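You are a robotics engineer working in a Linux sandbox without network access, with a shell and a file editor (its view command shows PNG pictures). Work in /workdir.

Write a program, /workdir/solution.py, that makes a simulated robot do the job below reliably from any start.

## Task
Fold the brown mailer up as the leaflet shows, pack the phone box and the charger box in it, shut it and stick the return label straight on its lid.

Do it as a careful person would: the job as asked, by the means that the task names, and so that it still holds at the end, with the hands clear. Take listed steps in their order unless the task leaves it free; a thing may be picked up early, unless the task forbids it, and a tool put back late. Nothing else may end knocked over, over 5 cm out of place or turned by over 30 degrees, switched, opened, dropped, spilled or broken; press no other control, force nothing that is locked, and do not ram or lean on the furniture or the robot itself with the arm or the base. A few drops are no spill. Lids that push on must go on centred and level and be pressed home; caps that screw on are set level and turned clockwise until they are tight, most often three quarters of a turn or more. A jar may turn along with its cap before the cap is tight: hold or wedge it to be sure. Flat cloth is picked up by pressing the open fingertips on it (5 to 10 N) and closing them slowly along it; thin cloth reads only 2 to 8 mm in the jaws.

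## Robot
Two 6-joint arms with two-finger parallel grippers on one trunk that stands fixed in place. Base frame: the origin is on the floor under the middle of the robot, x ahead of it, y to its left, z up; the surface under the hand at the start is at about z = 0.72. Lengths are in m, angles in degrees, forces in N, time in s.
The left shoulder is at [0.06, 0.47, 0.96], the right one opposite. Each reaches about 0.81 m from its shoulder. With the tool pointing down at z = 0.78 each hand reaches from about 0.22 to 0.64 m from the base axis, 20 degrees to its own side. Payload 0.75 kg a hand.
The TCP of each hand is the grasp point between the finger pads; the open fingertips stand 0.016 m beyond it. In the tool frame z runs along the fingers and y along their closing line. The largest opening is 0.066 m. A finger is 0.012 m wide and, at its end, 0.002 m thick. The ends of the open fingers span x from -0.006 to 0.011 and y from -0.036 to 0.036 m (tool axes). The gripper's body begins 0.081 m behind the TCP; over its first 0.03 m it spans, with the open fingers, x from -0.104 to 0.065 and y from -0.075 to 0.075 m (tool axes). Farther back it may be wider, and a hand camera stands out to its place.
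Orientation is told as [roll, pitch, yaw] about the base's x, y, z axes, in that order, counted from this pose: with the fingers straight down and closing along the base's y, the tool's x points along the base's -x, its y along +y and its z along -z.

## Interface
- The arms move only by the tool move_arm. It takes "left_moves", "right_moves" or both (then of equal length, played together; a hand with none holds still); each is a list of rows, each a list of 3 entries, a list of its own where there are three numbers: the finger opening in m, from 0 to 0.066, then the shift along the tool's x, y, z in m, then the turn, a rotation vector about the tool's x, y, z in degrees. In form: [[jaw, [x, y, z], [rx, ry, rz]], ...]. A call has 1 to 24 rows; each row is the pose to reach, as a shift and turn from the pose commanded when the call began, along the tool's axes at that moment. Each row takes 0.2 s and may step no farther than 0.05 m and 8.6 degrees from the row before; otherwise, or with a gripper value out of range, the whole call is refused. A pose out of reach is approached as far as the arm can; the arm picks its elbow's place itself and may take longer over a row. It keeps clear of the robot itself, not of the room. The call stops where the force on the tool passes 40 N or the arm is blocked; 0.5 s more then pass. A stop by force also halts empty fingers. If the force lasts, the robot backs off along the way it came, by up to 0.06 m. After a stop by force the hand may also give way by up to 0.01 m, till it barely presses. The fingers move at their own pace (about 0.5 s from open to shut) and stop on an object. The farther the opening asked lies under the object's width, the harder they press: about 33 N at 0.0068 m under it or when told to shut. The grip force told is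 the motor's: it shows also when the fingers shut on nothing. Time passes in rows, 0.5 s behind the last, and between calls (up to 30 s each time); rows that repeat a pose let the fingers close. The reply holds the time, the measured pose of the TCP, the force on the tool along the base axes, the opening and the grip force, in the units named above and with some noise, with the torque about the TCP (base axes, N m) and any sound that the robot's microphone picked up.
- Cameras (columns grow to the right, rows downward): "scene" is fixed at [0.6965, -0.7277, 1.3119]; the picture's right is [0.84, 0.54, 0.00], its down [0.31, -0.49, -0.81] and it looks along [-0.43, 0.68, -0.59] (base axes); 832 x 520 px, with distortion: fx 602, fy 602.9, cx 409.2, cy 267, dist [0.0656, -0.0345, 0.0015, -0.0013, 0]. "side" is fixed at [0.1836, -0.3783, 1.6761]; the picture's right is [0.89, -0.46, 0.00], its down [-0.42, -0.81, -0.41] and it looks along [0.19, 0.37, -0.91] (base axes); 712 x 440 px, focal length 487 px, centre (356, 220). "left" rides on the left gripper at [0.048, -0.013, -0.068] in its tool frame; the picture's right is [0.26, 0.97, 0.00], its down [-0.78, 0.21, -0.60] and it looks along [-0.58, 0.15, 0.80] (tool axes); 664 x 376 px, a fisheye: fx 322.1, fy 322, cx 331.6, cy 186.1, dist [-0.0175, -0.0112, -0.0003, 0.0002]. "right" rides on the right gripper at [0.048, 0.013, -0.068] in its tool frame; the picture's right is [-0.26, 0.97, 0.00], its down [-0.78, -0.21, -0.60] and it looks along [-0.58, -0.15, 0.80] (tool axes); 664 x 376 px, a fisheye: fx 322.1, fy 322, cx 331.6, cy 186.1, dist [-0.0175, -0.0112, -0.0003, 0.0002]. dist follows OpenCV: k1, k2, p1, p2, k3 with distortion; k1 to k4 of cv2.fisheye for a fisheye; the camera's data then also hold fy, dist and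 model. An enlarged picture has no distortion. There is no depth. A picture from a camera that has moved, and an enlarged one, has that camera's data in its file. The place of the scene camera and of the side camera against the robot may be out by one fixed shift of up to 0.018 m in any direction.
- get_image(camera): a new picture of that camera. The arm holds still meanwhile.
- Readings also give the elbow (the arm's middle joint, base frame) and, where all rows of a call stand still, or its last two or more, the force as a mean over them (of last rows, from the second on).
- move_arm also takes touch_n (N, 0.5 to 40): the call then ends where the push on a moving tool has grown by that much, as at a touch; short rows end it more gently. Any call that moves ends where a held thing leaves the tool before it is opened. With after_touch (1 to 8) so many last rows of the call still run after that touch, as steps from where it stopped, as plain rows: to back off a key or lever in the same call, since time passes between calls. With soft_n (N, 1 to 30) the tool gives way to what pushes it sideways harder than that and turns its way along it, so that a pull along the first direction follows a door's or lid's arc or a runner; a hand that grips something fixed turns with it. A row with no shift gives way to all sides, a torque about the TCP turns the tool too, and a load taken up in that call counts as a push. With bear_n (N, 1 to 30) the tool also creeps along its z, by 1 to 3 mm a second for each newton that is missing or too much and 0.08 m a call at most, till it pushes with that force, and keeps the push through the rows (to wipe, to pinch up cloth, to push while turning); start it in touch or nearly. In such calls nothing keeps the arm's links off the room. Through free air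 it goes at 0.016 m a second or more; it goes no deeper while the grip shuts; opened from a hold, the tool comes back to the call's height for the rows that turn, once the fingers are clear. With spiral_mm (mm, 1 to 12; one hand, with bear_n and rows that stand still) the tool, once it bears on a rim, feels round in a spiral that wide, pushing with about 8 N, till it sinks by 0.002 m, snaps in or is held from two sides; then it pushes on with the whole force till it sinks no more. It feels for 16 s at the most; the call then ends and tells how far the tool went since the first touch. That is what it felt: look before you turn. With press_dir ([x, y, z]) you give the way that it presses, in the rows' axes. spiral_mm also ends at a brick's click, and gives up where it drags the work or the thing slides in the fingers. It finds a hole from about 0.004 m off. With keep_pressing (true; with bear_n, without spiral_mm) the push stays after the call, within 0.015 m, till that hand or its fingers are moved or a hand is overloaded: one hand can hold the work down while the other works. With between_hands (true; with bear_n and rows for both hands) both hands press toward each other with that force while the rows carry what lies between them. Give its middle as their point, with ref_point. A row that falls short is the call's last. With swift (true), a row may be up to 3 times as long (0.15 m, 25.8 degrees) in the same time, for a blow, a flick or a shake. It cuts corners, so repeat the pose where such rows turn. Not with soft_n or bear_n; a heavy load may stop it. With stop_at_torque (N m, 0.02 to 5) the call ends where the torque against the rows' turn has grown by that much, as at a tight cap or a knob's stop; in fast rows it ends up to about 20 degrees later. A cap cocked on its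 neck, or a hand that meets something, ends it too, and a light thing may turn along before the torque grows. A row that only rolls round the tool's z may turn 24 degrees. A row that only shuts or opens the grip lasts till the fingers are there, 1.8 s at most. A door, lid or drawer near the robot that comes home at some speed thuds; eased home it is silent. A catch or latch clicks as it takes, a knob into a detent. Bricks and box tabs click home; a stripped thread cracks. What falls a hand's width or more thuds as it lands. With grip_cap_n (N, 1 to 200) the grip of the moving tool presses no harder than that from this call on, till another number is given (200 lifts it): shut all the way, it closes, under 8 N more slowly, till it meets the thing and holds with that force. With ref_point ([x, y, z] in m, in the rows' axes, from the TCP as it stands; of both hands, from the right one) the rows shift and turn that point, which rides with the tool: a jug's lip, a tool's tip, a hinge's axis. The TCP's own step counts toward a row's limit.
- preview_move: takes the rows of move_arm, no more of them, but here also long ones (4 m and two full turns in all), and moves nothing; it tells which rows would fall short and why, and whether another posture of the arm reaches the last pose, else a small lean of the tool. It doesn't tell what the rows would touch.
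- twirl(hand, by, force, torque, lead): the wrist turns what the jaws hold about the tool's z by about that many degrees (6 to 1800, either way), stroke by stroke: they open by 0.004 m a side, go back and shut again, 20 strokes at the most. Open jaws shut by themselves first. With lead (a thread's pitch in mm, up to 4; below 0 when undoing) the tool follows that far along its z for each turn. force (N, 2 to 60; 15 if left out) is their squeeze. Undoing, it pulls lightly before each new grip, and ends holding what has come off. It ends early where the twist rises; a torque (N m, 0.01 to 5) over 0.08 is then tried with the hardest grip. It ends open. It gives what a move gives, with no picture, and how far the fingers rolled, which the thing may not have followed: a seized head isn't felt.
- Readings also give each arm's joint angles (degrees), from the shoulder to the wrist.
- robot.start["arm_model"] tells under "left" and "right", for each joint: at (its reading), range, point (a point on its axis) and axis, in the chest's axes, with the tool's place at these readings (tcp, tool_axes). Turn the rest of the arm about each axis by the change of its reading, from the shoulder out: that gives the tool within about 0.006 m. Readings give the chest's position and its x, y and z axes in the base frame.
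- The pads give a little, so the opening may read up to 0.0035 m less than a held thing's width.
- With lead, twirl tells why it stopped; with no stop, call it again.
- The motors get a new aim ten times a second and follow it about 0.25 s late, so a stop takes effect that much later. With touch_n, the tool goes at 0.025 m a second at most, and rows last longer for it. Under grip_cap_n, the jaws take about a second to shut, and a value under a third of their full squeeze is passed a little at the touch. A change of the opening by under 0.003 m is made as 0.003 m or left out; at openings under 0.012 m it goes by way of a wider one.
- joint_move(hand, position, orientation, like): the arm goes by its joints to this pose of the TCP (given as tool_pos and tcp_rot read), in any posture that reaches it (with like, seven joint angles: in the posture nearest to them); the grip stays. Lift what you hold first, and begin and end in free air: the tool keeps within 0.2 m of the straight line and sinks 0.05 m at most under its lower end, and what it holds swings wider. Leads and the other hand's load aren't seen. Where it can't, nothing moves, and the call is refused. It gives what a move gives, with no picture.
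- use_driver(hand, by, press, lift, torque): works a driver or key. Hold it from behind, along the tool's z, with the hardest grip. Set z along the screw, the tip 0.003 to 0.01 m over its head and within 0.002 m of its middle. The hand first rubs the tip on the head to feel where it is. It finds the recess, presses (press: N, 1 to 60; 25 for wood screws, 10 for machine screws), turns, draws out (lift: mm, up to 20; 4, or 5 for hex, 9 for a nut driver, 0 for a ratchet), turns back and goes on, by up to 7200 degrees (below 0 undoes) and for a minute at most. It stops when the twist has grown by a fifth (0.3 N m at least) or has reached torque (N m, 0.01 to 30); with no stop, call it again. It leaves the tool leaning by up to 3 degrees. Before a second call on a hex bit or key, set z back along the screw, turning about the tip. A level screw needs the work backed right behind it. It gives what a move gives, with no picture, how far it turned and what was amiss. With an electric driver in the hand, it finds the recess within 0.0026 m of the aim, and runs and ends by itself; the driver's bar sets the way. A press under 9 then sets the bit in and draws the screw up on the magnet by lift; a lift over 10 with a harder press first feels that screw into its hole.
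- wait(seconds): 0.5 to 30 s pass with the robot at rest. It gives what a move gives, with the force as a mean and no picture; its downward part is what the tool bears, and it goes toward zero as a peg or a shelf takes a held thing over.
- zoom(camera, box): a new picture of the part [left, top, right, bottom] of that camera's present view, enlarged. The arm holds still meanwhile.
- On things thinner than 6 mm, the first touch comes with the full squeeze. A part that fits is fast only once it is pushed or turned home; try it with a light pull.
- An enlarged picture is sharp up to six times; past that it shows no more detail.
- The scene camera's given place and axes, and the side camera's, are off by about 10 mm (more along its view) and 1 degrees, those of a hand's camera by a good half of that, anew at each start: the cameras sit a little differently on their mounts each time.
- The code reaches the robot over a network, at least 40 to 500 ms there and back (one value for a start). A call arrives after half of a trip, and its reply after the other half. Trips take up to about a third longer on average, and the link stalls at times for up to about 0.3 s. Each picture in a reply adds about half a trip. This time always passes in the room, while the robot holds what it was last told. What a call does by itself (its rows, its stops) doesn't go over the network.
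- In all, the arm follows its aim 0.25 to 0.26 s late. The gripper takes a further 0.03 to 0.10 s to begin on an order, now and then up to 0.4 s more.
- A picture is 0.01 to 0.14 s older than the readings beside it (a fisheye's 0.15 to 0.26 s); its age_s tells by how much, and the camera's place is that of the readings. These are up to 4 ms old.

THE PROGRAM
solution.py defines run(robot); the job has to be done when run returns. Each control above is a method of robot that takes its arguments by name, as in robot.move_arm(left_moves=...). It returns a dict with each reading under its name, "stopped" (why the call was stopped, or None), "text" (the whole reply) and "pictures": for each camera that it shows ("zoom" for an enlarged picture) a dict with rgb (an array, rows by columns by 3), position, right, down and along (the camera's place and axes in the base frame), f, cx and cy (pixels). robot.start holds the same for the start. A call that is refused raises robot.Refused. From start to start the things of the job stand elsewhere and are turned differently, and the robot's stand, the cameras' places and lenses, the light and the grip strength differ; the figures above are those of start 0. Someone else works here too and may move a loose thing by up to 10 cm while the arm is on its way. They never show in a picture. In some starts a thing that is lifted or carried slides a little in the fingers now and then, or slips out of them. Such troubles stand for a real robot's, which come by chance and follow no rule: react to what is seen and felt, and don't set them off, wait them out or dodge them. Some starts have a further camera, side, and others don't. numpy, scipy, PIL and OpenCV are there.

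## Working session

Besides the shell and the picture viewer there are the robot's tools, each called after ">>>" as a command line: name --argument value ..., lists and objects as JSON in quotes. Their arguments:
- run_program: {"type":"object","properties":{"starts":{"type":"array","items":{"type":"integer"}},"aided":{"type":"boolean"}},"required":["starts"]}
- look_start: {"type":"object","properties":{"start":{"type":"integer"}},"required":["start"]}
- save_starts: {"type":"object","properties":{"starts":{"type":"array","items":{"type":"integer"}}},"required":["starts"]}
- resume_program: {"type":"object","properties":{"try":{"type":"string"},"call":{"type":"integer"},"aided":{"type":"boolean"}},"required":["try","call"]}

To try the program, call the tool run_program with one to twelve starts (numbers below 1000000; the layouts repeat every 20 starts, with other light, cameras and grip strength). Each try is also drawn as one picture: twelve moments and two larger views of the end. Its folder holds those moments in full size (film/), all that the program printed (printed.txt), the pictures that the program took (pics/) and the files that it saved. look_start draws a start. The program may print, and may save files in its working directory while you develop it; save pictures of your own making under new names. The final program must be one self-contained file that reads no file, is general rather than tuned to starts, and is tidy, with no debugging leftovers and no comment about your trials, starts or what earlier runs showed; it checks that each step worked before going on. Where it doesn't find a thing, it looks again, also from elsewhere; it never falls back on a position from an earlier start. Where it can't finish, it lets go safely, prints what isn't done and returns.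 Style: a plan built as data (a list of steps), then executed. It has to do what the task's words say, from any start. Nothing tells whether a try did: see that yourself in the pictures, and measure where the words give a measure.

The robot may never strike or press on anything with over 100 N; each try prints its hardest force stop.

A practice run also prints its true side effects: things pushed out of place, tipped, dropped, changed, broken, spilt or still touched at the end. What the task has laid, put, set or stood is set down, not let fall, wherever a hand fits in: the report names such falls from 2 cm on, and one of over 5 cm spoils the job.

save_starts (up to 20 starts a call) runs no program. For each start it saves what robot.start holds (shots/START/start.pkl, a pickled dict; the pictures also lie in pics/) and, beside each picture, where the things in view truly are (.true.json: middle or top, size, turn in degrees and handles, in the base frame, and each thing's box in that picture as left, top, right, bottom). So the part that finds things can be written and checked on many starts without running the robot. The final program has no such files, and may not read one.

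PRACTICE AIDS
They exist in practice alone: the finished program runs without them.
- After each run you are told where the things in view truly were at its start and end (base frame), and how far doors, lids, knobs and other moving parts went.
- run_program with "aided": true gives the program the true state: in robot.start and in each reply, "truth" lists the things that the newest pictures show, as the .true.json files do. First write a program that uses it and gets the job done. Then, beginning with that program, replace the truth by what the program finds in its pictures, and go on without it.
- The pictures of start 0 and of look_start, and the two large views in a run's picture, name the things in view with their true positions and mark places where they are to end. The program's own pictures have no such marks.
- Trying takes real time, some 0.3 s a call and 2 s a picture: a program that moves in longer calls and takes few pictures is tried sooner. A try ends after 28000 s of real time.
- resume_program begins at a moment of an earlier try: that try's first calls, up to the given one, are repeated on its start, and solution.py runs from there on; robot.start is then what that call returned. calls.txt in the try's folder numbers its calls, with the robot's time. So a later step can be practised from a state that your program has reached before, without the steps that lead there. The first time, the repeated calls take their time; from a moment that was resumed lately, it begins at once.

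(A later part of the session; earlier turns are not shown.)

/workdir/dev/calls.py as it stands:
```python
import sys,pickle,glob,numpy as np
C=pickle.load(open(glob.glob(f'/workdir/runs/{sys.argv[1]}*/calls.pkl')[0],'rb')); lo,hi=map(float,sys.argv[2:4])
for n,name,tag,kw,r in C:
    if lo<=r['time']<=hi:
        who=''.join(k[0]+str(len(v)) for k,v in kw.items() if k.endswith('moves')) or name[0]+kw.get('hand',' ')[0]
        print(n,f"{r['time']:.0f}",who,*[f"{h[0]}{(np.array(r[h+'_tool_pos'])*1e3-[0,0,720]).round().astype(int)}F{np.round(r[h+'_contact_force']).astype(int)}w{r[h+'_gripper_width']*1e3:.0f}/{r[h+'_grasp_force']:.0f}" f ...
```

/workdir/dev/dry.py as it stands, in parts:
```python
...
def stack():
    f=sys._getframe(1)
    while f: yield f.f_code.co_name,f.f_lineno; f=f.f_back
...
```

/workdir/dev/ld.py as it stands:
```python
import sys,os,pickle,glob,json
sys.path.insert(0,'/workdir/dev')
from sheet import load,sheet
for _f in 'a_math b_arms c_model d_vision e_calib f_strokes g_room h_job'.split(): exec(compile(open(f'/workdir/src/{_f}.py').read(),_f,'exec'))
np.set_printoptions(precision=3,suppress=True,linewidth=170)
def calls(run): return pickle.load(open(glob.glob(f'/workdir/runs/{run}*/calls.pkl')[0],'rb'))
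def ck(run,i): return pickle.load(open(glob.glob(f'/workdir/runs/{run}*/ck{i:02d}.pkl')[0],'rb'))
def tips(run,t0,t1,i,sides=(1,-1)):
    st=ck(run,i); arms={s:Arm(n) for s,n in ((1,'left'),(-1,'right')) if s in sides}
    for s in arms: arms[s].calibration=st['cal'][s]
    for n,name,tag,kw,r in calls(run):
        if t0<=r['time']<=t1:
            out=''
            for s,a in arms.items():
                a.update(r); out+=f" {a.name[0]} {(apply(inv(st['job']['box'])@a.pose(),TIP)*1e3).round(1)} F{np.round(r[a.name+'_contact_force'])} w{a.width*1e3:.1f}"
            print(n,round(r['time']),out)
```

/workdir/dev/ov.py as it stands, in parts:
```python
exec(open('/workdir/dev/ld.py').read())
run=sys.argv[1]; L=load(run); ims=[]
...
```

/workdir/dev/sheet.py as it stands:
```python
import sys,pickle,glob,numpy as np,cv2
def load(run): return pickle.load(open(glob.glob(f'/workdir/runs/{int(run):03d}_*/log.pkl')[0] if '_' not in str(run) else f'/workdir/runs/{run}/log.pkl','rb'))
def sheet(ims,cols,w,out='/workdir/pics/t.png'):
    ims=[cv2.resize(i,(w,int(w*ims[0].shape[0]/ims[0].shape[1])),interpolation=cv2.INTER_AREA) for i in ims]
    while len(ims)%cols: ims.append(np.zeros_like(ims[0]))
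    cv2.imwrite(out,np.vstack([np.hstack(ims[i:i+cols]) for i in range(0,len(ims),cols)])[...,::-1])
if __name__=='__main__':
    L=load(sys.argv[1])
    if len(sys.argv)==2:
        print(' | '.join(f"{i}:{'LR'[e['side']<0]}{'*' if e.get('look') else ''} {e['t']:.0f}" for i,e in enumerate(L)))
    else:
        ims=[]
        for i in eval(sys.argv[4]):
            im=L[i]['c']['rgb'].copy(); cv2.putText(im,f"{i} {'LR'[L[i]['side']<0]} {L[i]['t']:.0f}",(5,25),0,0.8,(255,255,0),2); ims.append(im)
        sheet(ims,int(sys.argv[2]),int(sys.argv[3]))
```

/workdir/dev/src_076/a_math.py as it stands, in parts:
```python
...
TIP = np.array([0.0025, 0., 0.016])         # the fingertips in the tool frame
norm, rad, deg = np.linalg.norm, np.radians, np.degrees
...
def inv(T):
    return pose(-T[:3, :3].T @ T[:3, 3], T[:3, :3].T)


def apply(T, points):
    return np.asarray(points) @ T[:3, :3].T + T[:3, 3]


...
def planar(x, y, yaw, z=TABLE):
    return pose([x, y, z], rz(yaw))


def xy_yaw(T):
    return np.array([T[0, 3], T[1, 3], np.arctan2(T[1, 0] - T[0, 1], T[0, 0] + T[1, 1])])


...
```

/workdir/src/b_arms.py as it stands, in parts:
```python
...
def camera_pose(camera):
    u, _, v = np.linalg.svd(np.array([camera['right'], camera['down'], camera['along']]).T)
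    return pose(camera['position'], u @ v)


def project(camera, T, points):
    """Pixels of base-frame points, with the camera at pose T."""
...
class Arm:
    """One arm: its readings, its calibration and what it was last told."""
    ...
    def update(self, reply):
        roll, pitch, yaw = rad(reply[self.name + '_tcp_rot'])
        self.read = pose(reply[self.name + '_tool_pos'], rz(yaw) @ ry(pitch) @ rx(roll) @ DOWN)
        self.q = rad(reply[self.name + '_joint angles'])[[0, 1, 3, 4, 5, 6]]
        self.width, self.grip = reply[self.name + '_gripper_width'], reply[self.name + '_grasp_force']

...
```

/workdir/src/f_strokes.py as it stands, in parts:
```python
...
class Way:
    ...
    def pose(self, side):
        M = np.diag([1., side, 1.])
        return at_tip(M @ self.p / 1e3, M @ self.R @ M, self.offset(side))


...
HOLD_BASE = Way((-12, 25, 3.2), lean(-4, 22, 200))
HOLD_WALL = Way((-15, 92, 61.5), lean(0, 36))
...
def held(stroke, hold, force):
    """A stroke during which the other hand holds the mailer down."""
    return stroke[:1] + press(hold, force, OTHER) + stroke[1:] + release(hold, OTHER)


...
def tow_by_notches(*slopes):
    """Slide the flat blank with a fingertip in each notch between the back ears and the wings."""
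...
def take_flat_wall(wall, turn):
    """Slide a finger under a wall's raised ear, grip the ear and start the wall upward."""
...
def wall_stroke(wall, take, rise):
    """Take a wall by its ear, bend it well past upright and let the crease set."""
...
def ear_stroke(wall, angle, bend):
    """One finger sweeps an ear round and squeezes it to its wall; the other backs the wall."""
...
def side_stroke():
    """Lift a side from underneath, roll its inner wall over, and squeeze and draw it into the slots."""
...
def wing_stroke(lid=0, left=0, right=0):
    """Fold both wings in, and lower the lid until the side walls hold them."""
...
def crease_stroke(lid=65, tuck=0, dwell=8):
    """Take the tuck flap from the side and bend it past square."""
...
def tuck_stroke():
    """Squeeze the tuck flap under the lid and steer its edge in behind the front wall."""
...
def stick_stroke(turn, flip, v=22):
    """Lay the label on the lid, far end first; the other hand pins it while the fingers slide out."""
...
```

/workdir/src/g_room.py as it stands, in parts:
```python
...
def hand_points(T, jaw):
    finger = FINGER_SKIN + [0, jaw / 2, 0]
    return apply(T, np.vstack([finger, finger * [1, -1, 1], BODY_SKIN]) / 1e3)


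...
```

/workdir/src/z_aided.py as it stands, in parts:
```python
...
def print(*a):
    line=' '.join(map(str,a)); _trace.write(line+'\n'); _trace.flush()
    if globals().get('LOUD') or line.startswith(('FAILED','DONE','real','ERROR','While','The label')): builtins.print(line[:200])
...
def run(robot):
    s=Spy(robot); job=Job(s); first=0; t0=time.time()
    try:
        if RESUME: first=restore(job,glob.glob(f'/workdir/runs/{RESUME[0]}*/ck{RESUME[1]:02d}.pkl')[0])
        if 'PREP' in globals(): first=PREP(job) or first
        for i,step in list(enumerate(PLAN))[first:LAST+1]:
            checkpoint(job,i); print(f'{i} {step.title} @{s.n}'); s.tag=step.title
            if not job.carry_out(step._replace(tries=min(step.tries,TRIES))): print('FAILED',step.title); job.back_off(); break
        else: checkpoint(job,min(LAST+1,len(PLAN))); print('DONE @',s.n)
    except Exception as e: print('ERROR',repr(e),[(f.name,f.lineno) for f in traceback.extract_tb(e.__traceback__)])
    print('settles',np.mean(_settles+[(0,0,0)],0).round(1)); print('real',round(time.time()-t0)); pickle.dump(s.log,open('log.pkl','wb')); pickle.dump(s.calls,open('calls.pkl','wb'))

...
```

```bash
cd /workdir; ls shots/18 shots/18/pics; head -c 700 shots/18/pics/*scene.true.json; echo; cat dev/lay.py | head -20; cat dev/fake.py | head -70; cat dev/fk.sh
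```

```text
shots/18:
pics
start.pkl

shots/18/pics:
000_left.json
000_left.png
000_left.true.json
000_right.json
000_right.png
000_right.true.json
000_scene.json
000_scene.png
000_scene.true.json
000_side.json
000_side.png
000_side.true.json
{"time_s": 0.0, "things": [{"name": "brown mailer", "centre": [0.306, -0.139, 0.721], "size": [0.196, 0.113, 0.003], "yaw": -88.0, "tilt": 0, "foot_top_z": [0.72, 0.723], "box": [385, 258, 496, 356]}, {"name": "phone box", "centre": [0.481, 0.152, 0.729], "size": [0.132, 0.058, 0.018], "yaw": 87.0, "tilt": 0, "foot_top_z": [0.72, 0.738], "box": [219, 364, 227, 378]}, {"name": "brown mailer inside", "top": [0.31, -0.139, 0.723], "size": [0.152, 0.086], "yaw": -88.0}, {"name": "charger box", "centre": [0.335, 0.189, 0.729], "size": [0.056, 0.04, 0.018], "yaw": -64.0, "tilt": 0, "foot_top_z": [0.72, 0.738]}, {"name": "return label", "centre": [0.397, -0.373, 0.795], "size": [0.06, 0.08, 0.0], "
exec(open('base.py').read()); exec(open('model.py').read()); exec(open('calib.py').read())
import json,glob
def layout(s):
    d={}
    for f in glob.glob(f'/workdir/shots/{s}/pics/*.true.json'):
        for t in json.load(open(f))['things']: d[t['name']]=t
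    x,y,a=json.load(open('/workdir/poses.json'))[str(s)]
    d['B']=pose([x,y,TABLE],rz(a))
    l=d['return label']
    if 'label feeder' not in d:
        a=rad(l['yaw']+90); d['label feeder']=dict(centre=np.array(l['centre'])+[0.043*np.cos(a),0.043*np.sin(a),-0.038],size=[0.12,0.118,0.075],yaw=l['yaw'])
    return d
def rect(t): return app(pose(t['centre'],rz(rad(t['yaw']))),np.array([[1,1,0],[1,-1,0],[-1,-1,0],[-1,1,0]])*np.array(t['size'])/2)
if __name__=='__main__':
    out=[]
    for s in range(20):
        d=layout(s); st=pickle.load(open(f'/workdir/shots/{s}/start.pkl','rb')); c=st['pictures'].get('side',st['pictures']['scene'])
        g=0.0025; gx=np.arange(0.8,0.05,-g); gy=np.arange(0.5,-0.5,-g)
        im,ok=overhead(c,gx=gx,gy=gy); im=np.ascontiguousarray(np.uint8(im*ok[...,None])[...,::-1])
        px=lambda P:np.int32(np.c_[(0.5-P[:,1])/g,(0.8-P[:,0])/g])
"a perfect robot with a scripted mailer, to catch plain bugs and to see the plans"
import sys,os,json,glob,time
src=open('/workdir/solution.py').read(); exec(src); os.chdir('/tmp')
class Refused(Exception): pass
class Fake:
    Refused=Refused
    def __init__(s): s.q={n:postures(g,pose([0.38,0.17*g,0.96],DOWN))[0] for n,g in SIDES.items()}; s.T={n:fk(g,s.q[n]) for n,g in SIDES.items()}; s.w={n:0.066 for n in SIDES}; s.t=0; s.start=s.wait(0); s.held=0.003
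    def wait(s,seconds):
        s.t+=seconds; r=dict(time=s.t,text='',stopped=None)
        for n,g in SIDES.items():
            q=s.q[n]+sag(g,s.q[n]); T=fk(g,q); M=T[:3,:3]@DOWN
            r.update({n+'_tool_pos':T[:3,3],n+'_tcp_rot':deg([np.arctan2(M[2,1],M[2,2]),-np.arcsin(M[2,0]),np.arctan2(M[1,0],M[0,0])]),n+'_joint angles':np.insert(deg(q),2,0),n+'_gripper_width':s.w[n] or s.held,n+'_grasp_force':0})
        return r
    def move_arm(s,**kw):
        for n,g in SIDES.items():
            rows=kw.get(n+'_moves'); T0=s.T[n]
            for j,p,r in rows or[]:
                T=T0@pose(p,rot(rad(r))); d,a=apart(T,s.T[n]); assert d<0.05 and a<8.6 and len(rows)<=24
                s.T[n]=T; s.q[n]=ik(g,T,s.q[n]); s.w[n]=j; k=len(rows)
        return s.wait(0.2*k+0.8)
    def joint_move(s,hand,position,orientation,like):
        a=rad(orientation); s.T[hand]=pose(position,rz(a[2])@ry(a[1])@rx(a[0])@DOWN); s.q[hand]=ik(SIDES[hand],s.T[hand],rad(like)[[0,1,3,4,5,6]]); return s.wait(3)
exec(open('/workdir/dev/p1.py').read().split('def layout(s):')[1].split('UPW=')[0].join(['def layout(s):','']))
EFFECT=[{},dict(front=88),dict(back=88),dict(innerL=14),dict(innerR=14),dict(front_earR=90,back_earR=90),dict(front_earL=90,back_earL=90),dict(outerL=90,topL=90,innerL=90),dict(outerR=90,topR=90,innerR=90),{},{},dict(lid=66,wingL=88,wingR=88),dict(lid=48,tuck=59),dict(lid=74,tuck=99),dict(lid=91,tuck=88),{}]
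for L in eval(sys.argv[1]):
    f=Fake(); job=Job(f); p,job.things=layout(L); job.box=planar(*p); job.bounds=-0.27,max(p[1]+0.22,*(t.corners()[:,1].max() for t in job.things.values())); out=[]; t0=time.time()
    def note(self,planner,sweep,cost,k,place,tow):
        if tow is not None: out.append(f'T{tow}')
        else: out.append(f'[{cost:.0f}'+(f' o{k} {place[0]*1e3:.0f},{place[1]*1e3:.0f},{deg(place[2]):.0f} g{sweep.clearance(place[None],planner.things)[0]:.0f} m{sweep.margins(place[None],self.bounds).min():.0f} l{sweep.leeway(place,self.arms):.0f}]' if cost>25 else ']'))
    Job.note_plan=note; Job.look=lambda self:[self.lookout(g) for g in(1,-1)]; Job.find=lambda self,n:self.things[n]
    def work(self,stroke,side):
        self.drive.perform(stroke,side,self.box); self.look(); self.angles.update(EFFECT[i]); self.angles.update({k:14 for k in PANELS if '_ear' in k and i<3 and k.startswith(step.arguments[0])})
    Job.work=work; Driver.do_feel=lambda *a,**k:0
    for i,step in list(enumerate(PLAN))[1:]:
        f.held=0.003; out.append(f'{i}:')
        try: step.act(job,*step.arguments)
        except Trouble as e: out.append(f'TROUBLE {e} {[(x.name,x.lineno) for x in traceback.extract_tb(e.__traceback__)][1:3]}'); job.angles.update(EFFECT[i])
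    builtins.print('layout',L,f'sim {f.t:.0f} cpu {time.time()-t0:.0f}',' '.join(out).replace(': ',':'),flush=True)
#!/bin/bash
cd /workdir; python3 dev/fake.py "range(0,20,2)" > /tmp/f0.txt 2>&1 &  python3 dev/fake.py "range(1,20,2)" > /tmp/f1.txt 2>&1; wait
cat /tmp/f0.txt /tmp/f1.txt | grep -v -E "^(grasp|label)" | python3 -c "
import sys,re
for l in sorted(sys.stdin,key=lambda l:int(l.split()[1]) if l.startswith('layout') else 99):
    if not l.startswith('layout'): print(l.rstrip()); continue
    print(l.split()[1],'tows',len(re.findall(r'T\d',l)),' '.join(m for m in re.findall(r'\d+:(?:T\d )*\[\d+ o[^\]]*\]|TROUBLE[^\[]*',l) if m[0]=='T' or int(re.search(r'\[(\d+)',m)[1])>40))"
```

```bash
cd /workdir; cat > /tmp/l.py <<'EOF'
import json,glob,numpy as np
exec(open('/workdir/dev/ld.py').read())
ims=[]
for s in range(20):
    T={}
    for f in glob.glob(f'/workdir/shots/{s}/pics/*.true.json'):
        for t in json.load(open(f))['things']: T[t['name']]=t
    P={k:(t.get('centre') or t.get('top')) for k,t in T.items()}
    oth={k:v for k,v in P.items() if not k.startswith('brown mailer') and k not in('phone box','charger box','return label','label feeder') and v}
    near=sorted([(v[1],v[0],k) for k,v in oth.items() if v[1]<0])[-1:]
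    g=lambda k:np.round(P[k][:2],2) if P.get(k) else None
    print(s,g('brown mailer'),'ph',g('phone box'),'ch',g('charger box'),'lab',g('return label'),[(k[:10],round(x,2),round(y,2)) for y,x,k in near])
    st=pickle.load(open(f'/workdir/shots/{s}/start.pkl','rb')); c=st['pictures'].get('side',st['pictures']['scene'])
    x=np.arange(0.8,0.1,-0.004); y=np.arange(0.62,-0.62,-0.004)
    px=project(c,camera_pose(c),np.stack(np.broadcast_arrays(x[:,None],y,0.72),-1)); im=cv2.remap(c['rgb'],np.float32(px[...,0]),np.float32(px[...,1]),cv2.INTER_LINEAR)
    for yy in np.arange(-0.6,0.61,0.1): j=int((0.62-yy)/0.004); im[-8 if abs(yy)>0.01 else -20:,j]=(255,0,0)
    cv2.putText(im,str(s),(3,18),0,0.6,(255,255,0),2); ims.append(im)
sheet(ims,4,310)
EOF
python3 /tmp/l.py
```

```text
0 [ 0.23 -0.02] ph [0.59 0.13] ch [0.46 0.2 ] lab [ 0.4 -0.4] []
1 [ 0.28 -0.06] ph [0.54 0.2 ] ch [0.35 0.22] lab [ 0.37 -0.36] []
2 [ 0.26 -0.01] ph [0.52 0.19] ch [0.41 0.26] lab [ 0.42 -0.27] []
3 [0.29 0.02] ph [0.61 0.27] ch [0.29 0.28] lab [ 0.42 -0.24] []
4 [0.29 0.  ] ph [0.47 0.24] ch [0.59 0.18] lab [ 0.45 -0.27] []
5 [0.28 0.04] ph [0.51 0.26] ch [0.41 0.29] lab [ 0.42 -0.3 ] []
6 [0.27 0.11] ph [0.47 0.36] ch [0.34 0.32] lab [ 0.44 -0.18] []
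7 [0.36 0.07] ph [0.57 0.3 ] ch [0.31 0.31] lab [ 0.48 -0.25] []
8 [0.29 0.02] ph [0.62 0.24] ch [0.38 0.28] lab [ 0.44 -0.3 ] []
9 [ 0.34 -0.01] ph [0.53 0.2 ] ch [0.27 0.25] lab [ 0.48 -0.3 ] []
10 [0.29 0.06] ph [0.59 0.26] ch [0.59 0.11] lab [ 0.44 -0.28] []
11 [0.33 0.02] ph [0.52 0.29] ch [0.39 0.33] lab [ 0.49 -0.23] []
12 [ 0.33 -0.02] ph [0.57 0.21] ch [0.44 0.25] lab [ 0.44 -0.34] []
13 [0.25 0.11] ph [0.56 0.28] ch [0.41 0.34] lab [ 0.36 -0.24] []
14 [0.28 0.03] ph [0.5  0.26] ch [0.53 0.36] lab [ 0.31 -0.26] []
15 [0.34 0.01] ph [0.58 0.26] ch [0.39 0.28] lab [ 0.5  -0.29] []
16 [0.33 0.11] ph [0.61 0.34] ch [0.37 0.39] lab [ 0.52 -0.17] []
17 [ 0.31 -0.05] ph [0.5  0.19] ch [0.37 0.24] lab [ 0.38 -0.34] []
18 [ 0.31 -0.14] ph [0.48 0.15] ch [0.34 0.19] lab [ 0.4  -0.37] []
19 [ 0.34 -0.05] ph [0.51 0.2 ] ch [0.28 0.22] lab [ 0.4 -0.3] []
```

View /workdir/pics/t.png

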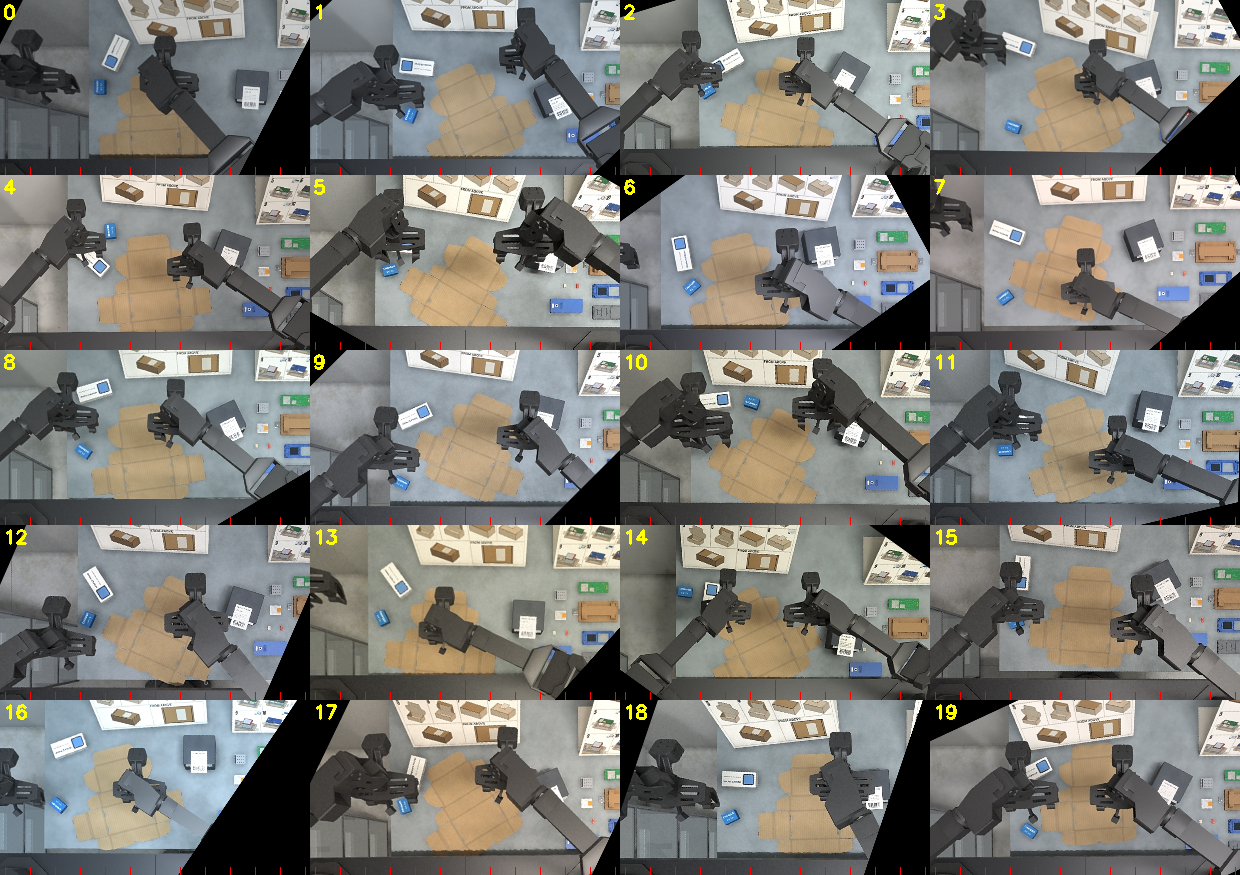

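```bash
cd /workdir; python3 dev/calls.py 081_start3 762 832 | cut -c1-150; python3 - <<'EOF'
import pickle,glob,numpy as np
for r in ('1','2','3','6','17','18'):
    C=pickle.load(open(f'/workdir/runs/081_start{r}/calls.pkl','rb')); M={}
    for n,name,tag,kw,x in C:
        f=[np.linalg.norm(x[h+'_contact_force']) for h in('left','right')]
        M[tag]=np.maximum(M.get(tag,0),f)
    print(r,' | '.join(f"{k.replace('the ','')[:14]} {v[0]:.0f}/{v[1]:.0f}" for k,v in M.items() if v.max()>24))
EOF
```

```text
408 763 l1 l[389 279 183]F[ 0  0 -2]w50/0 r[ 318 -213  185]F[-2 -2  0]w66/0 
409 767 jl l[357 238 156]F[ 0 -1  1]w50/0 r[ 319 -213  185]F[-1 -2  0]w66/0 
410 768 r1 l[357 238 156]F[ 0 -1  0]w50/0 r[ 322 -213  184]F[-2 -3 -2]w0/20 
411 770 jr l[357 238 156]F[ 0 -1  2]w50/0 r[ 312 -162  158]F[ 4  3 -2]w0/20 
412 773 r12 l[357 238 155]F[ 1 -1  1]w50/0 r[334   4  28]F[-2 -4  2]w0/20 
413 774 r2 l[356 238 155]F[0 0 1]w50/0 r[336   6  28]F[-2 -4  2]w0/20 
414 776 r2 l[356 238 155]F[0 0 0]w50/0 r[336   7  21]F[-2 -4  1]w0/20 
415 777 r3 l[356 238 155]F[1 0 0]w50/0 r[336   7  20]F[-3 -5 10]w0/20 
416 779 r5 l[356 239 155]F[-1 -1  1]w50/0 r[336   8  20]F[ 0  2 18]w0/20 
417 781 l7 l[353 259  35]F[-2  0  3]w50/0 r[336   8  20]F[ 1  1 19]w0/20 
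418 782 l2 l[352 258  34]F[ 3  0 -3]w50/0 r[336   8  20]F[ 0  0 19]w0/19 
419 783 l2 l[349 258  35]F[ 3  0 -4]w50/0 r[336   8  20]F[ 0  1 20]w0/20 
420 784 l2 l[352 257  37]F[ 0  0 -2]w50/0 r[336   7  20]F[ 1  0 20]w0/20 
421 787 l7 l[349 234  34]F[-1  2  0]w51/1 r[336   7  20]F[ 1  0 21]w0/20 
422 791 l19 l[326  84 103]F[-3  3  3]w50/0 r[336   7  20]F[ 1  1 21]w0/19 
423 793 l5 l[334 154 125]F[ 3 -2 -2]w50/0 r[336   7  20]F[ 1  0 22]w0/19 
424 795 l8 l[342 240  58]F[-1  1  2]w54/0 r[336   7  20]F[ 0  0 21]w0/19 
425 798 l10 l[332 162  69]F[ 0  1 -2]w54/0 r[336   7  20]F[ 1  1 21]w0/19 
426 800 l5 l[336 154  69]F[-9 12 27]w44/0 r[336   7  20]F[ 1  4 19]w0/19 
427 811 w  l[333 149  56]F[ 1 -3  5]w45/2 r[336   7  20]F[ 1  1 21]w0/20 
428 814 l11 l[339 141  41]F[-4  1  1]w26/1 r[336   7  20]F[ 1  2 21]w0/20 
429 815 l4 l[337 138  43]F[-4  2  2]w8/27 r[336   9  22]F[1 1 0]w0/0 row 2 (right hand): the force on t
430 816 w  l[337 139  43]F[-3  3  1]w8/27 r[336   9  22]F[1 2 0]w0/0 
433 818 l3 l[341 138  48]F[ 4 -5 -3]w21/2 r[336   9  22]F[2 1 1]w0/0 
434 821 l9 l[350 135 160]F[ 0 -1 -2]w20/0 r[337   9  24]F[1 1 0]w0/0 
435 822 r3 l[350 135 160]F[ 0 -1 -2]w20/0 r[338  12  32]F[ 0  0 -2]w0/0 
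436 825 r10 l[351 135 161]F[ 0 -1 -3]w20/0 r[332  -8 166]F[ 0 -1 -3]w0/0 
437 827 l1 l[352 135 162]F[ 1 -1 -2]w66/0 r[332  -8 166]F[ 0  0 -3]w0/0 
438 832 jl l[396 277 179]F[ 4 -3 -2]w66/0 r[334  -7 168]F[ 0  0 -3]w0/0 
1 fold left ears 11/27 | roll left side 26/24 | roll right sid 23/31 | crease tuck fl 6/31 | tuck flap in 9/29
2 raise front wa 25/17 | fold right ear 24/15 | roll left side 27/22 | roll right sid 23/29 | fold wings in 8/25 | crease tuck fl 16/26 | tuck flap in 11/26
3 fold right ear 24/15 | roll left side 31/22
6 raise front wa 31/12 | fold left ears 20/27 | roll right sid 15/30 | crease tuck fl 8/27 | tuck flap in 11/27
17 roll left side 28/21 | roll right sid 21/28 | crease tuck fl 9/27 | tuck flap in 12/28
18 raise front wa 26/11 | fold left ears 11/26 | roll left side 26/27 | roll right sid 22/29
```

```bash
cd /workdir; cat > dev/hh.py <<'EOF'
"hand-to-hand clearance along two-handed strokes"
exec(open('/workdir/dev/ld.py').read())
def hh(name,stroke,side=1):
    last={}; out=[]
    for who,verb,ways,o in stroke:
        for k,w in enumerate(ways):
            for h in who: last[h*side]=w
            if len(last)==2:
                P=[hand_points(last[h].pose(h),last[h].jaw)*1e3 for h in(1,-1)]
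                d,i=cKDTree(P[0]).query(P[1]); j=d.argmin()
                if d[j]<25: out.append(f'{verb}{w.p.round().astype(int)}:{d[j]:.0f}@{P[1][j].round().astype(int)}')
    print(name,*out,sep='\n   ')
if __name__=='__main__':
    hh('roll',held(side_stroke(),HOLD_BASE,20))
    hh('ears',held(ear_stroke('back',86,-5)+ear_stroke('front',86,-5),HOLD_BASE,20))
    hh('front',wall_stroke('front',*take_flat_wall('front',-10)))
    hh('back',wall_stroke('back',*take_flat_wall('back',10)))
    hh('wings',wing_stroke())
    hh('crease',held(crease_stroke(),HOLD_WALL,20))
    hh('tuck',held(tuck_stroke(),HOLD_WALL,20))
    hh('stick',stick_stroke(0,False),-1)
    for s in ((6,6),(0,18),(18,18)): hh('notch',tow_by_notches(*s))
EOF
python3 dev/hh.py; python3 dev/sheet.py 081_start3 2 620 "[54,55]"
```

```text
roll
   go[-28  64  85]:16@[-16  10 120]
   go[-28  51  75]:8@[-16  10 120]
   go[-28  64  85]:16@[-16  10 120]
   go[-28  67  34]:24@[-17   8 126]
   go[-28  71  23]:10@[-16  10 120]
   go[-28  80  21]:8@[-16  10 120]
   go[-28  90  23]:14@[-16  10 120]
   rock[-28  90  24]:10@[-16  10 120]
   rock[-28  90  25]:10@[-16  10 120]
   rock[-28  90  24]:14@[-16  10 120]
   go[-28  90  18]:10@[-16  10 120]
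   go[-28  90  18]:10@[-16  10 120]
   go[-28  78  19]:14@[-16  10 120]
ears
front
back
wings
   go[ 34  84 141]:16@[ 12  -8 253]
   go[ 22  84 137]:16@[-15  -8 245]
   go[ 12  84 131]:16@[-40  -8 233]
   go[  3  84 124]:16@[-63  -8 218]
   go[ -6  84 116]:16@[-83  -8 199]
   go[-13  84 106]:16@[-101   -8  178]
   go[-18  84  96]:16@[-116   -8  155]
   go[-18  86  96]:20@[-116   -8  155]
   go[-39  86 110]:20@[-116   -8  155]
crease
tuck
   go[-55 -42  66]:21@[ -32 -101  197]
   go[-63 -42  69]:24@[ -32 -101  197]
stick
notch
   go[122 123   7]:25@[140 -23 128]
   go[122 123   0]:24@[100 -23 121]
   go[122 123   0]:24@[100 -23 121]
   go[122 123   0]:24@[100 -23 121]
   go[122 123   1]:24@[140 -23 122]
   go[116 102   1]:3@[ 99  -2 122]
   go[118 106   3]:8@[125  -2 122]
   go[118 106  15]:9@[125  -3 137]
notch
   go[116 102   1]:19@[ 99 -29 141]
   go[118 106   3]:23@[ 99 -29 141]
   go[118 106  15]:23@[ 99 -29 141]
notch
```

View /workdir/pics/t.png

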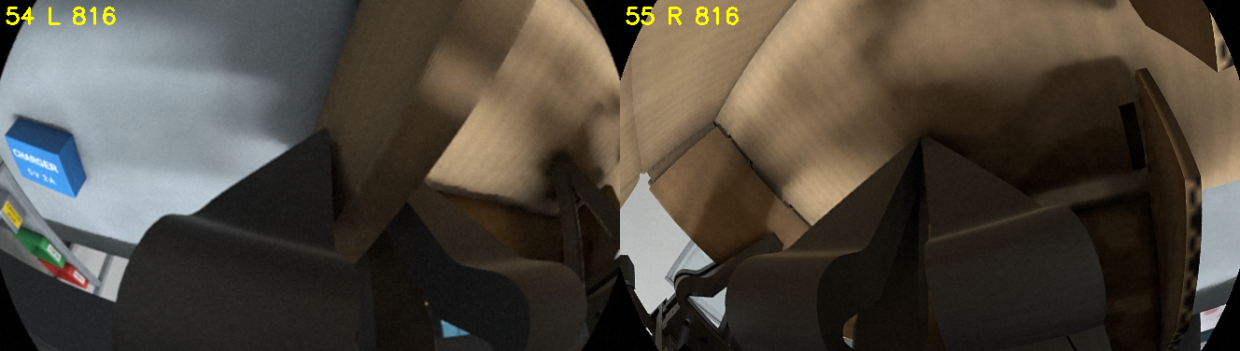

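```bash
cd /workdir; python3 dev/sheet.py 081_start17 | tail -c 200; python3 dev/calls.py 081_start17 1226 1280 | cut -c1-140; python3 dev/sheet.py 081_start17 2 620 "[85,86,87,88,89,90]"
```

```text
R* 1097 | 77:L* 1153 | 78:R* 1153 | 79:L* 1196 | 80:R* 1196 | 81:L* 1217 | 82:R* 1217 | 83:L* 1221 | 84:R* 1221 | 85:R 1226 | 86:L 1253 | 87:R 1253 | 88:L* 1284 | 89:R* 1284 | 90:L* 1315 | 91:R* 1315
748 1228 jr l[391 224 180]F[ 0  0 -1]w66/0 r[ 394 -269  249]F[-4 -2 -1]w66/0 
749 1230 r1 l[391 224 180]F[ 0  0 -1]w66/0 r[ 393 -264  250]F[-2 -1 -1]w28/0 
750 1234 jr l[391 224 180]F[0 0 0]w66/0 r[ 323 -371  164]F[3 0 1]w28/0 
751 1235 r7 l[392 224 180]F[-1  0  0]w66/0 r[ 320 -375   94]F[-1 -1  4]w28/0 
752 1236 r1 l[392 224 180]F[0 0 0]w66/0 r[ 319 -375   93]F[ 0 -2  3]w28/0 
753 1238 r5 l[392 224 181]F[-1  0 -1]w66/0 r[ 341 -356   81]F[-1 -1  4]w28/0 
754 1239 r2 l[392 224 181]F[ 0  0 -1]w66/0 r[ 338 -356   81]F[ 1  0 -2]w28/0 
755 1241 r6 l[392 224 181]F[0 0 0]w66/0 r[ 338 -356   83]F[-4 -4  7]w3/33 
756 1242 r5 l[392 224 181]F[ 1  0 -1]w66/0 r[ 340 -354  108]F[ 1  0 -5]w0/33 
757 1244 r5 l[392 224 181]F[0 0 0]w66/0 r[ 339 -354  179]F[-1  1 -4]w0/33 
758 1249 jr l[392 224 181]F[0 0 0]w66/0 r[360 -45 163]F[-1  0 -3]w0/33 
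759 1251 r7 l[392 224 181]F[ 0  1 -1]w66/0 r[359 -44 122]F[1 1 2]w0/33 
760 1252 r2 l[392 224 181]F[ 1 -1  0]w66/0 r[363 -44 123]F[-3 -5  2]w0/33 
761 1253 w  l[392 224 181]F[1 0 0]w66/0 r[363 -44 123]F[-2 -4  1]w0/33 
764 1257 r14 l[392 224 181]F[0 0 0]w66/0 r[348 -45  83]F[1 0 3]w0/32 
765 1258 l1 l[393 227 183]F[ 1 -2 -3]w0/26 r[347 -45  82]F[0 1 3]w0/33 
766 1260 jl l[376 178 156]F[ 0 -1  3]w0/26 r[347 -45  82]F[1 0 4]w0/32 
767 1263 l14 l[412 -37  77]F[-5  6  2]w0/26 r[347 -45  82]F[1 0 3]w0/32 
768 1264 l2 l[411 -39  76]F[-6  8  1]w0/26 r[347 -45  82]F[1 1 2]w0/33 
769 1265 l2 l[411 -40  72]F[-4  5  2]w0/26 r[347 -45  82]F[1 0 2]w0/33 
770 1266 l3 l[411 -41  72]F[ 0 -1 10]w0/26 r[347 -45  82]F[1 0 2]w0/32 
771 1267 l2 l[410 -40  72]F[ 1 -3  8]w0/25 r[347 -45  82]F[0 1 3]w0/33 
772 1268 r5 l[410 -40  72]F[-1 -1  6]w0/25 r[347 -46  81]F[ 0 -2  1]w10/0 
773 1271 r9 l[410 -40  72]F[ 0 -1  7]w0/26 r[324 -51  82]F[ 2  3 -3]w10/0 
774 1272 r5 l[410 -40  72]F[-1  0  7]w0/26 r[321 -52 152]F[ 1  3 -4]w10/0 
775 1274 l5 l[406 -41  80]F[ 0 -1 -3]w0/26 r[321 -52 152]F[ 2  2 -4]w10/0 
776 1277 l11 l[374 182 157]F[ 5 -3 -1]w0/26 r[321 -52 152]F[ 2  3 -3]w10/0 
777 1278 l1 l[373 183 156]F[ 5 -4 -1]w66/0 r[321 -52 152]F[ 1  2 -3]w10/0 
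778 1279 jl l[390 229 172]F[ 0  0 -3]w66/0 r[321 -52 153]F[ 1  2 -3]w10/0 
```

View /workdir/pics/t.png

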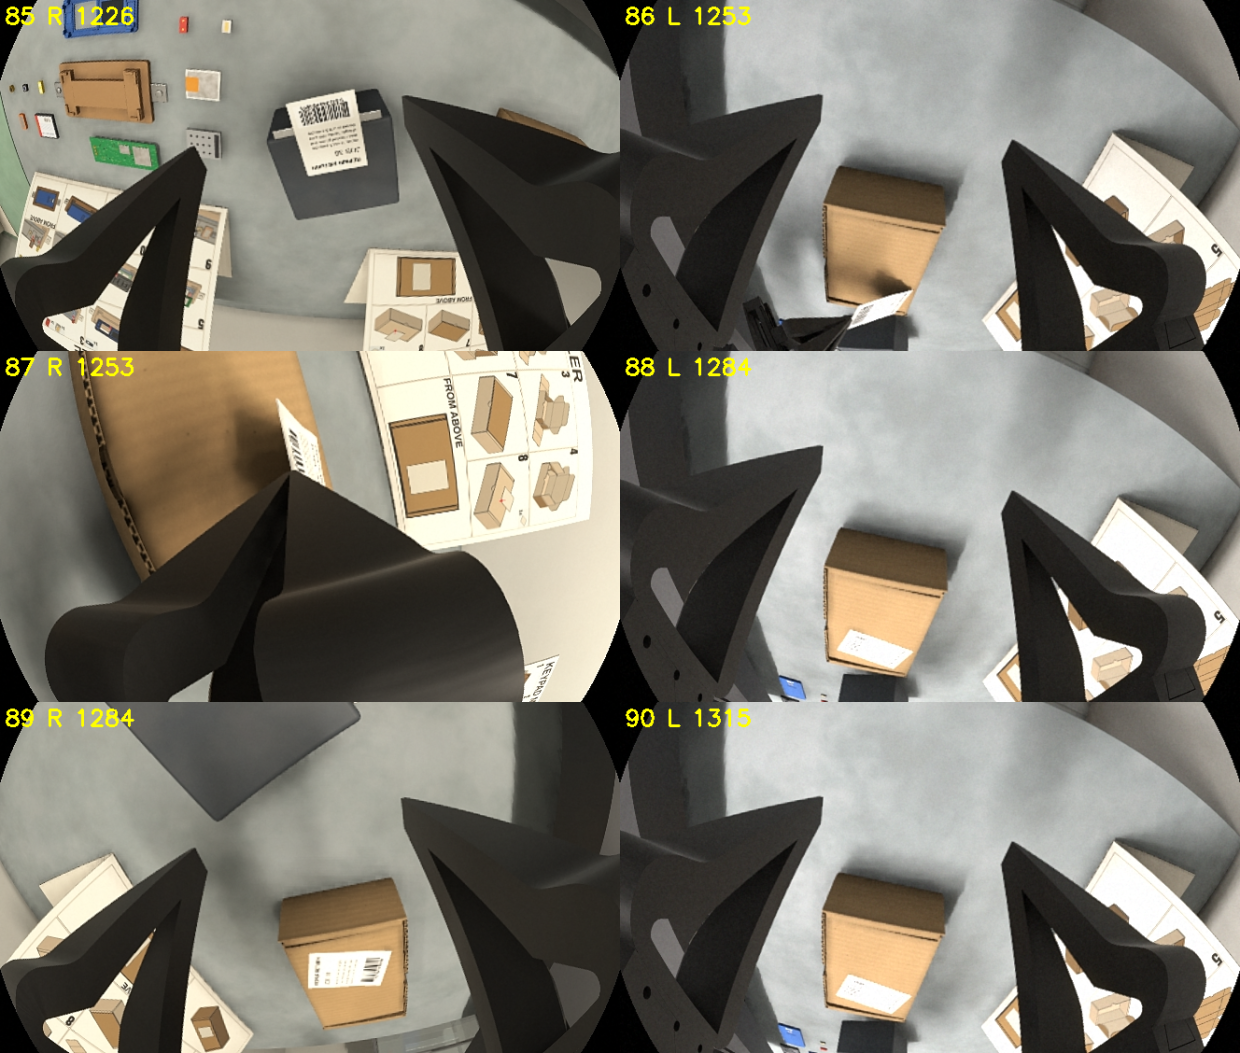

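```bash
cd /workdir; for s in 17 1 2 6; do echo $s; grep -E "seen label|skew -?[0-9]|stuck label 0.[6-9]" runs/081_start$s/trace.txt | tr '\n' ' '; echo; python3 - <<EOF
exec(open('/workdir/dev/ld.py').read())
C=[c for c in calls('081_start$s') if 'label on' in c[2]]; st=ck('081_start$s',17); a=Arm('right'); a.calibration=st['cal'][-1]
L=load('081_start$s'); t=[e for e in L if 'label on' in e['tag']][2]['truth']['return label']; T=planar(*t['centre'][:2],rad(t['yaw']+90))
print('   est-true',(apply(inv(T),st['things']['label'][0][:3,3])*1e3).round(1),deg(xy_yaw(inv(T)@st['things']['label'][0])[2]).round(1))
k=[i for i,c in enumerate(C) if c[4]['right_grasp_force']>20][0]
for n,name,tag,kw,r in C[k-1:k+2]:
    a.update(r); P=inv(T)@a.pose(); print('  ',n,(apply(P,TIP)*1e3).round(1),'z',P[:3,2].round(2),'y',P[:3,1].round(2),r['right_contact_force'],a.width)
EOF
done
```

```text
17
    seen label [ 0.377 -0.335] 22.0     in box: stuck label 0.89 [  5. -37.] 167.6     skew -13.035070629306006     in box: stuck label 0.88 [  5. -37.] -13.0     skew -13.608028424436839 
   est-true [-2.9  4.  75. ] -0.3
   754 [-34.    1.3  73.8] z [ 0.85  0.26 -0.45] y [ 0.47 -0.01  0.88] [0.8, -0.3, -2.2] 0.0281
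   755 [-34.7   1.4  76.6] z [ 0.86  0.26 -0.44] y [ 0.46 -0.01  0.89] [-3.6, -4.5, 7.0] 0.0029
   756 [-32.6   2.6 101.6] z [ 0.86  0.26 -0.44] y [0.46 0.   0.89] [0.9, 0.4, -5.2] 0.0
1
    seen label [ 0.369 -0.361] 23.0     in box: stuck label 0.84 [  6. -24.] -173.7     skew 1.7025357464390538     in box: stuck label 0.84 [  6. -24.] -173.4     skew 2.2890146440044816 
   est-true [12.6 19.  75. ] -1.3
   754 [-18.6  16.9  73.8] z [ 0.86  0.24 -0.45] y [ 0.47 -0.01  0.88] [0.8, -0.3, -2.2] 0.0281
   755 [-19.3  17.   76.6] z [ 0.86  0.24 -0.44] y [ 0.46 -0.02  0.89] [-3.6, -4.5, 7.0] 0.0029
   756 [-17.1  18.2 101.6] z [ 0.86  0.25 -0.44] y [ 0.46 -0.01  0.89] [0.9, 0.4, -5.2] 0.0
2
    seen label [ 0.425 -0.263] -31.0     in box: stuck label 0.86 [ -0. -26.] 0.0     skew 2.700000000000003     in box: stuck label 0.85 [ -0. -26.] 179.3     skew 1.6570413412970595 
   est-true [-1.5  2.2 75. ] 0.3
   799 [-32.5   1.9  72.9] z [ 0.88 -0.   -0.47] y [ 0.47 -0.    0.88] [-0.2, 1.0, 2.2] 0.028
   800 [-30.5   2.3  82.1] z [ 0.9  -0.   -0.44] y [ 0.44 -0.01  0.9 ] [-6.6, -1.0, 16.8] 0.0003
   801 [-30.1   1.2  97.4] z [ 0.88 -0.01 -0.47] y [ 0.47 -0.    0.88] [2.6, 3.2, -4.2] 0.0
6
    seen label [ 0.439 -0.178] 8.0     in box: stuck label 0.83 [  3. -23.] -173.6     skew 2.145775195221745     in box: stuck label 0.83 [  3. -24.] -173.7     skew 2.3025357464390765 
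   est-true [-3.5 -0.5 75. ] -1.0
   851 [-35.   -3.4  73.3] z [ 0.9   0.24 -0.36] y [ 0.37 -0.01  0.93] [-1.6, -0.8, 2.8] 0.0281
   852 [-32.4  -3.1  79.7] z [ 0.91  0.24 -0.34] y [ 0.35 -0.02  0.94] [-6.6, -5.6, 10.3] 0.0003
   853 [-33.9  -5.1  99. ] z [ 0.9   0.24 -0.36] y [ 0.37 -0.01  0.93] [1.0, 2.2, -4.8] 0.0003
```

```bash
cd /workdir; sed -i 's#runs/{run}\*/#runs/{run}/#g' dev/ld.py; sed -i 's#runs/{sys.argv\[1\]}\*/#runs/{sys.argv[1]}/#' dev/calls.py; sed -i 's#runs/{RESUME\[0\]}\*/#runs/{RESUME[0]}/#' src/z_aided.py; python3 - <<'EOF'
exec(open('/workdir/dev/ld.py').read())
tips('081_start3',112,166,2)
EOF
grep -h -A3 -E "^2 raise" runs/081_start{1,2,6,17}/trace.txt | cut -c1-150
```

```text
77 113  l [ 73.9 236.6 226.9] F[ 4. -2.  0.] w66.0 r [ -28.5 -256.7  232.7] F[-2. -2. -0.] w66.0
78 116  l [ 71.1 236.  233.7] F[ 3. -3. -0.] w0.0 r [ -28.3 -256.5  232.9] F[-2. -2. -1.] w66.0
79 118  l [-14.6 195.4 146.1] F[1. 0. 1.] w0.0 r [ -28.6 -256.6  232.8] F[-2. -1. -1.] w66.0
80 121  l [123.2 122.7   5.3] F[-2.  2.  3.] w0.0 r [ -28.4 -256.4  232.9] F[-1. -1. -2.] w66.0
81 122  l [121.3 123.2   5.8] F[ 4. -3. -2.] w0.0 r [ -28.3 -256.3  232.9] F[-2. -2.  0.] w66.0
82 123  l [121.  123.1   7.3] F[ 0. -0. -3.] w0.0 r [ -28.2 -256.3  233. ] F[-2. -2. -0.] w66.0
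83 124  l [121.1 122.1   1.9] F[-3.  3.  7.] w0.0 r [ -28.2 -256.3  233. ] F[-2. -2.  0.] w66.0
84 125  l [121.1 121.8   1.7] F[-3.  4. 11.] w0.0 r [ -28.2 -256.2  233. ] F[-2. -1. -1.] w66.0
85 126  l [120.8 121.7   2. ] F[ 2. -1. -4.] w0.0 r [ -28.2 -256.2  233. ] F[-0. -0. -1.] w66.0
86 129  l [116.  103.9   1.7] F[-3.  4.  3.] w0.0 r [ -28.2 -256.2  232.8] F[-1. -2.  0.] w66.0
87 130  l [116.  103.6   1.7] F[-2.  4.  3.] w0.0 r [ -27.4 -254.9  230.9] F[-2. -4. -1.] w0.0
88 131  l [115.9 103.2   1.8] F[-3.  5.  2.] w0.0 r [  -9.9 -194.6  148.9] F[1. 1. 2.] w0.0
89 134  l [115.8 102.7   1.5] F[-1.  2.  2.] w0.0 r [ 121.4 -122.6   10.8] F[-6. -7.  2.] w0.0
90 136  l [115.8 102.6   1.6] F[-2.  3.  2.] w0.0 r [ 122.3 -122.7    6.3] F[-6. -8.  3.] w0.0
91 137  l [115.8 102.5   1.6] F[-1.  2.  1.] w0.0 r [ 121.9 -122.8   -1.4] F[-6. -7.  2.] w0.0
92 138  l [115.7 102.3   1.5] F[-2.  2.  1.] w0.0 r [ 122.3 -122.7   -1.4] F[-7. -9.  7.] w0.0
93 139  l [115.7 102.2   1.5] F[-0.  2.  2.] w0.0 r [ 122.4 -122.6   -1.5] F[-8. -9.  8.] w0.0
94 141  l [115.6 102.    1.5] F[-2.  2.  2.] w0.0 r [ 122.  -110.7   -1.4] F[-5. -8.  5.] w0.0
95 147  l [167.5  37.3   4.8] F[-6.  3.  5.] w0.0 r [  89.3 -119.6   -1.1] F[ 6.  8. -1.] w0.0
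96 151  l [192.7 -17.4   4.5] F[-6.  4.  5.] w0.0 r [  66.2 -138.8   -0.9] F[ 6.  6. -1.] w0.0
97 153  l [197.7 -15.4   4.5] F[-4. -0.  5.] w0.0 r [  63.  -142.2   -1.1] F[ 5.  6. -1.] w0.0
98 154  l [216.1  -5.6  17.2] F[ 7. -4. -4.] w0.0 r [  62.8 -142.4   -1.1] F[4. 5. 0.] w0.0
99 156  l [189.3 149.8 147.7] F[ 5. -2. -2.] w0.0 r [  62.3 -143.    -1.1] F[ 3.  5. -1.] w0.0
100 158  l [188.3 150.9 147.4] F[ 4. -2. -1.] w0.0 r [  58.8 -152.2    8.4] F[ 4.  5. -4.] w0.0
101 160  l [188.3 151.1 147.5] F[ 4. -2. -2.] w0.0 r [ -95.8 -112.8  143.4] F[ 2.  4. -1.] w0.0
102 162  l [188.3 151.5 147.2] F[ 0. -1. -2.] w66.0 r [ -96.1 -113.   143.9] F[ 2.  5. -2.] w0.0
103 163  l [198.8 214.3 164.6] F[ 4. -1. -1.] w66.0 r [ -96.  -113.2  144. ] F[ 2.  4. -1.] w0.0
104 164  l [199.1 215.2 164.8] F[ 5. -2. -1.] w66.0 r [ -98.4 -113.7  144.6] F[ 2.  5. -0.] w66.0
105 166  l [198.9 215.3 164.8] F[ 4. -1. -2.] w66.0 r [ -85.2 -199.   164.3] F[ 2.  3. -1.] w66.0
2 raise the front wall @72
  plan 31 opt0 [ 0.325 -0.03 ] -12 tow=2 gap 12 margin 6 lee 13
    seen charger [0.355 0.233] -14.0
  146s #23  | moved [-14   2] 9 
--
2 raise the front wall @66
  plan 15 opt0 [0.31 0.02] -24 tow=0 gap 18 margin 8 lee 10
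  138s #21  | moved [-14 -33] 11 
  plan 9 opt0 [0.315 0.   ] -20 tow=1 gap 22 margin 8 lee 11
--
2 raise the front wall @72
  plan 57 opt0 [0.335 0.12 ] 0 tow=1 gap 2 margin 2 lee 7
    seen charger [0.403 0.309] 95.0
    seen phone [0.483 0.357] -167.0
--
2 raise the front wall @72
  plan 20 opt0 [ 0.33 -0.03] -4 tow=0 gap 18 margin 4 lee 16
  137s #23  | moved [-3  3] 1 
  plan 23 opt0 [ 0.328 -0.027] -3 tow=None gap 19 margin 4 lee 16
```

```bash
cd /workdir/dev; ls -lt --time-style=+%H:%M | awk '{print $6,$7}' | tr '\n' ' '; grep -n -i -E "def (drag|tow|shove|push_|slide)" *.py | head -20; grep -l -i -E "drag" ../runs/*/printed.txt ../runs/*/solution.py 2>/dev/null | head -30; ls ../runs/020*
```

```text
  15:00 calls.py 15:00 ld.py 14:58 hh.py 14:38 ov.py 14:18 x_hold.py 13:41 src_076 13:40 fr.py 13:38 v6.py 13:16 z_aided_old.py 13:16 h_job_old.py 13:11 v5.py 13:08 v4.py 13:06 v2.py 13:06 ed.py 13:05 v3.py 13:02 v2.sh 13:01 d_vision_old.py 12:59 v1.py 12:59 set 12:59 mkset.py 12:51 fake.py 12:26 q2.py 12:23 q1.py 11:09 fk.sh 10:52 sheet.py 10:32 p5.py 10:23 p4.py 10:22 p2.py 10:21 p3.py 10:20 e9.py 10:19 p1.py 10:10 e8.py 10:07 util.py 10:06 paths.py 10:03 steps.py 09:39 dry.py 09:38 base.py 09:35 a8.py 08:46 exp.py 08:19 e7.py 08:19 a7.py 08:00 chk.py 07:50 e5.py 07:49 ml.py 07:47 e6.py 07:26 e4.py 07:23 a6.py 07:19 lay.py 07:11 e3.py 07:01 a5.py 06:59 e2.py 06:58 a4.py 06:58 model.py 06:58 calib.py 06:57 a3.py 06:56 a2.py 06:55 cal6.pkl 06:55 a1.py 06:54 outl.py 06:52 e1.py 06:52 mk.sh steps.py:70:def drag(L,R,goal,w=W((-22,65,3),lean(0,12,205))):
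../runs/025_start16/printed.txt
../runs/032_start16/printed.txt
../runs/033_start16/printed.txt
../runs/035_start16/printed.txt
../runs/040_start16/printed.txt
../runs/024_start16/solution.py
../runs/025_start16/solution.py
../runs/026_start16/solution.py
../runs/027_start16/solution.py
../runs/028_start16/solution.py
../runs/029_start16/solution.py
../runs/030_start16/solution.py
../runs/031_start16/solution.py
../runs/032_start16/solution.py
../runs/033_start16/solution.py
../runs/034_start16/solution.py
../runs/035_start16/solution.py
../runs/036_start16/solution.py
../runs/037_start16/solution.py
../runs/038_start16/solution.py
../runs/039_start16/solution.py
../runs/040_start16/solution.py
../runs/041_start16/solution.py
../runs/042_start16/solution.py
../runs/043_start16/solution.py
../runs/044_start16/solution.py
../runs/045_start16/solution.py
../runs/046_start16/solution.py
../runs/047_start16/solution.py
../runs/048_start16/solution.py
calls.txt
film
film.png
log.pkl
mlog.pkl
pics
printed.txt
solution.py
```

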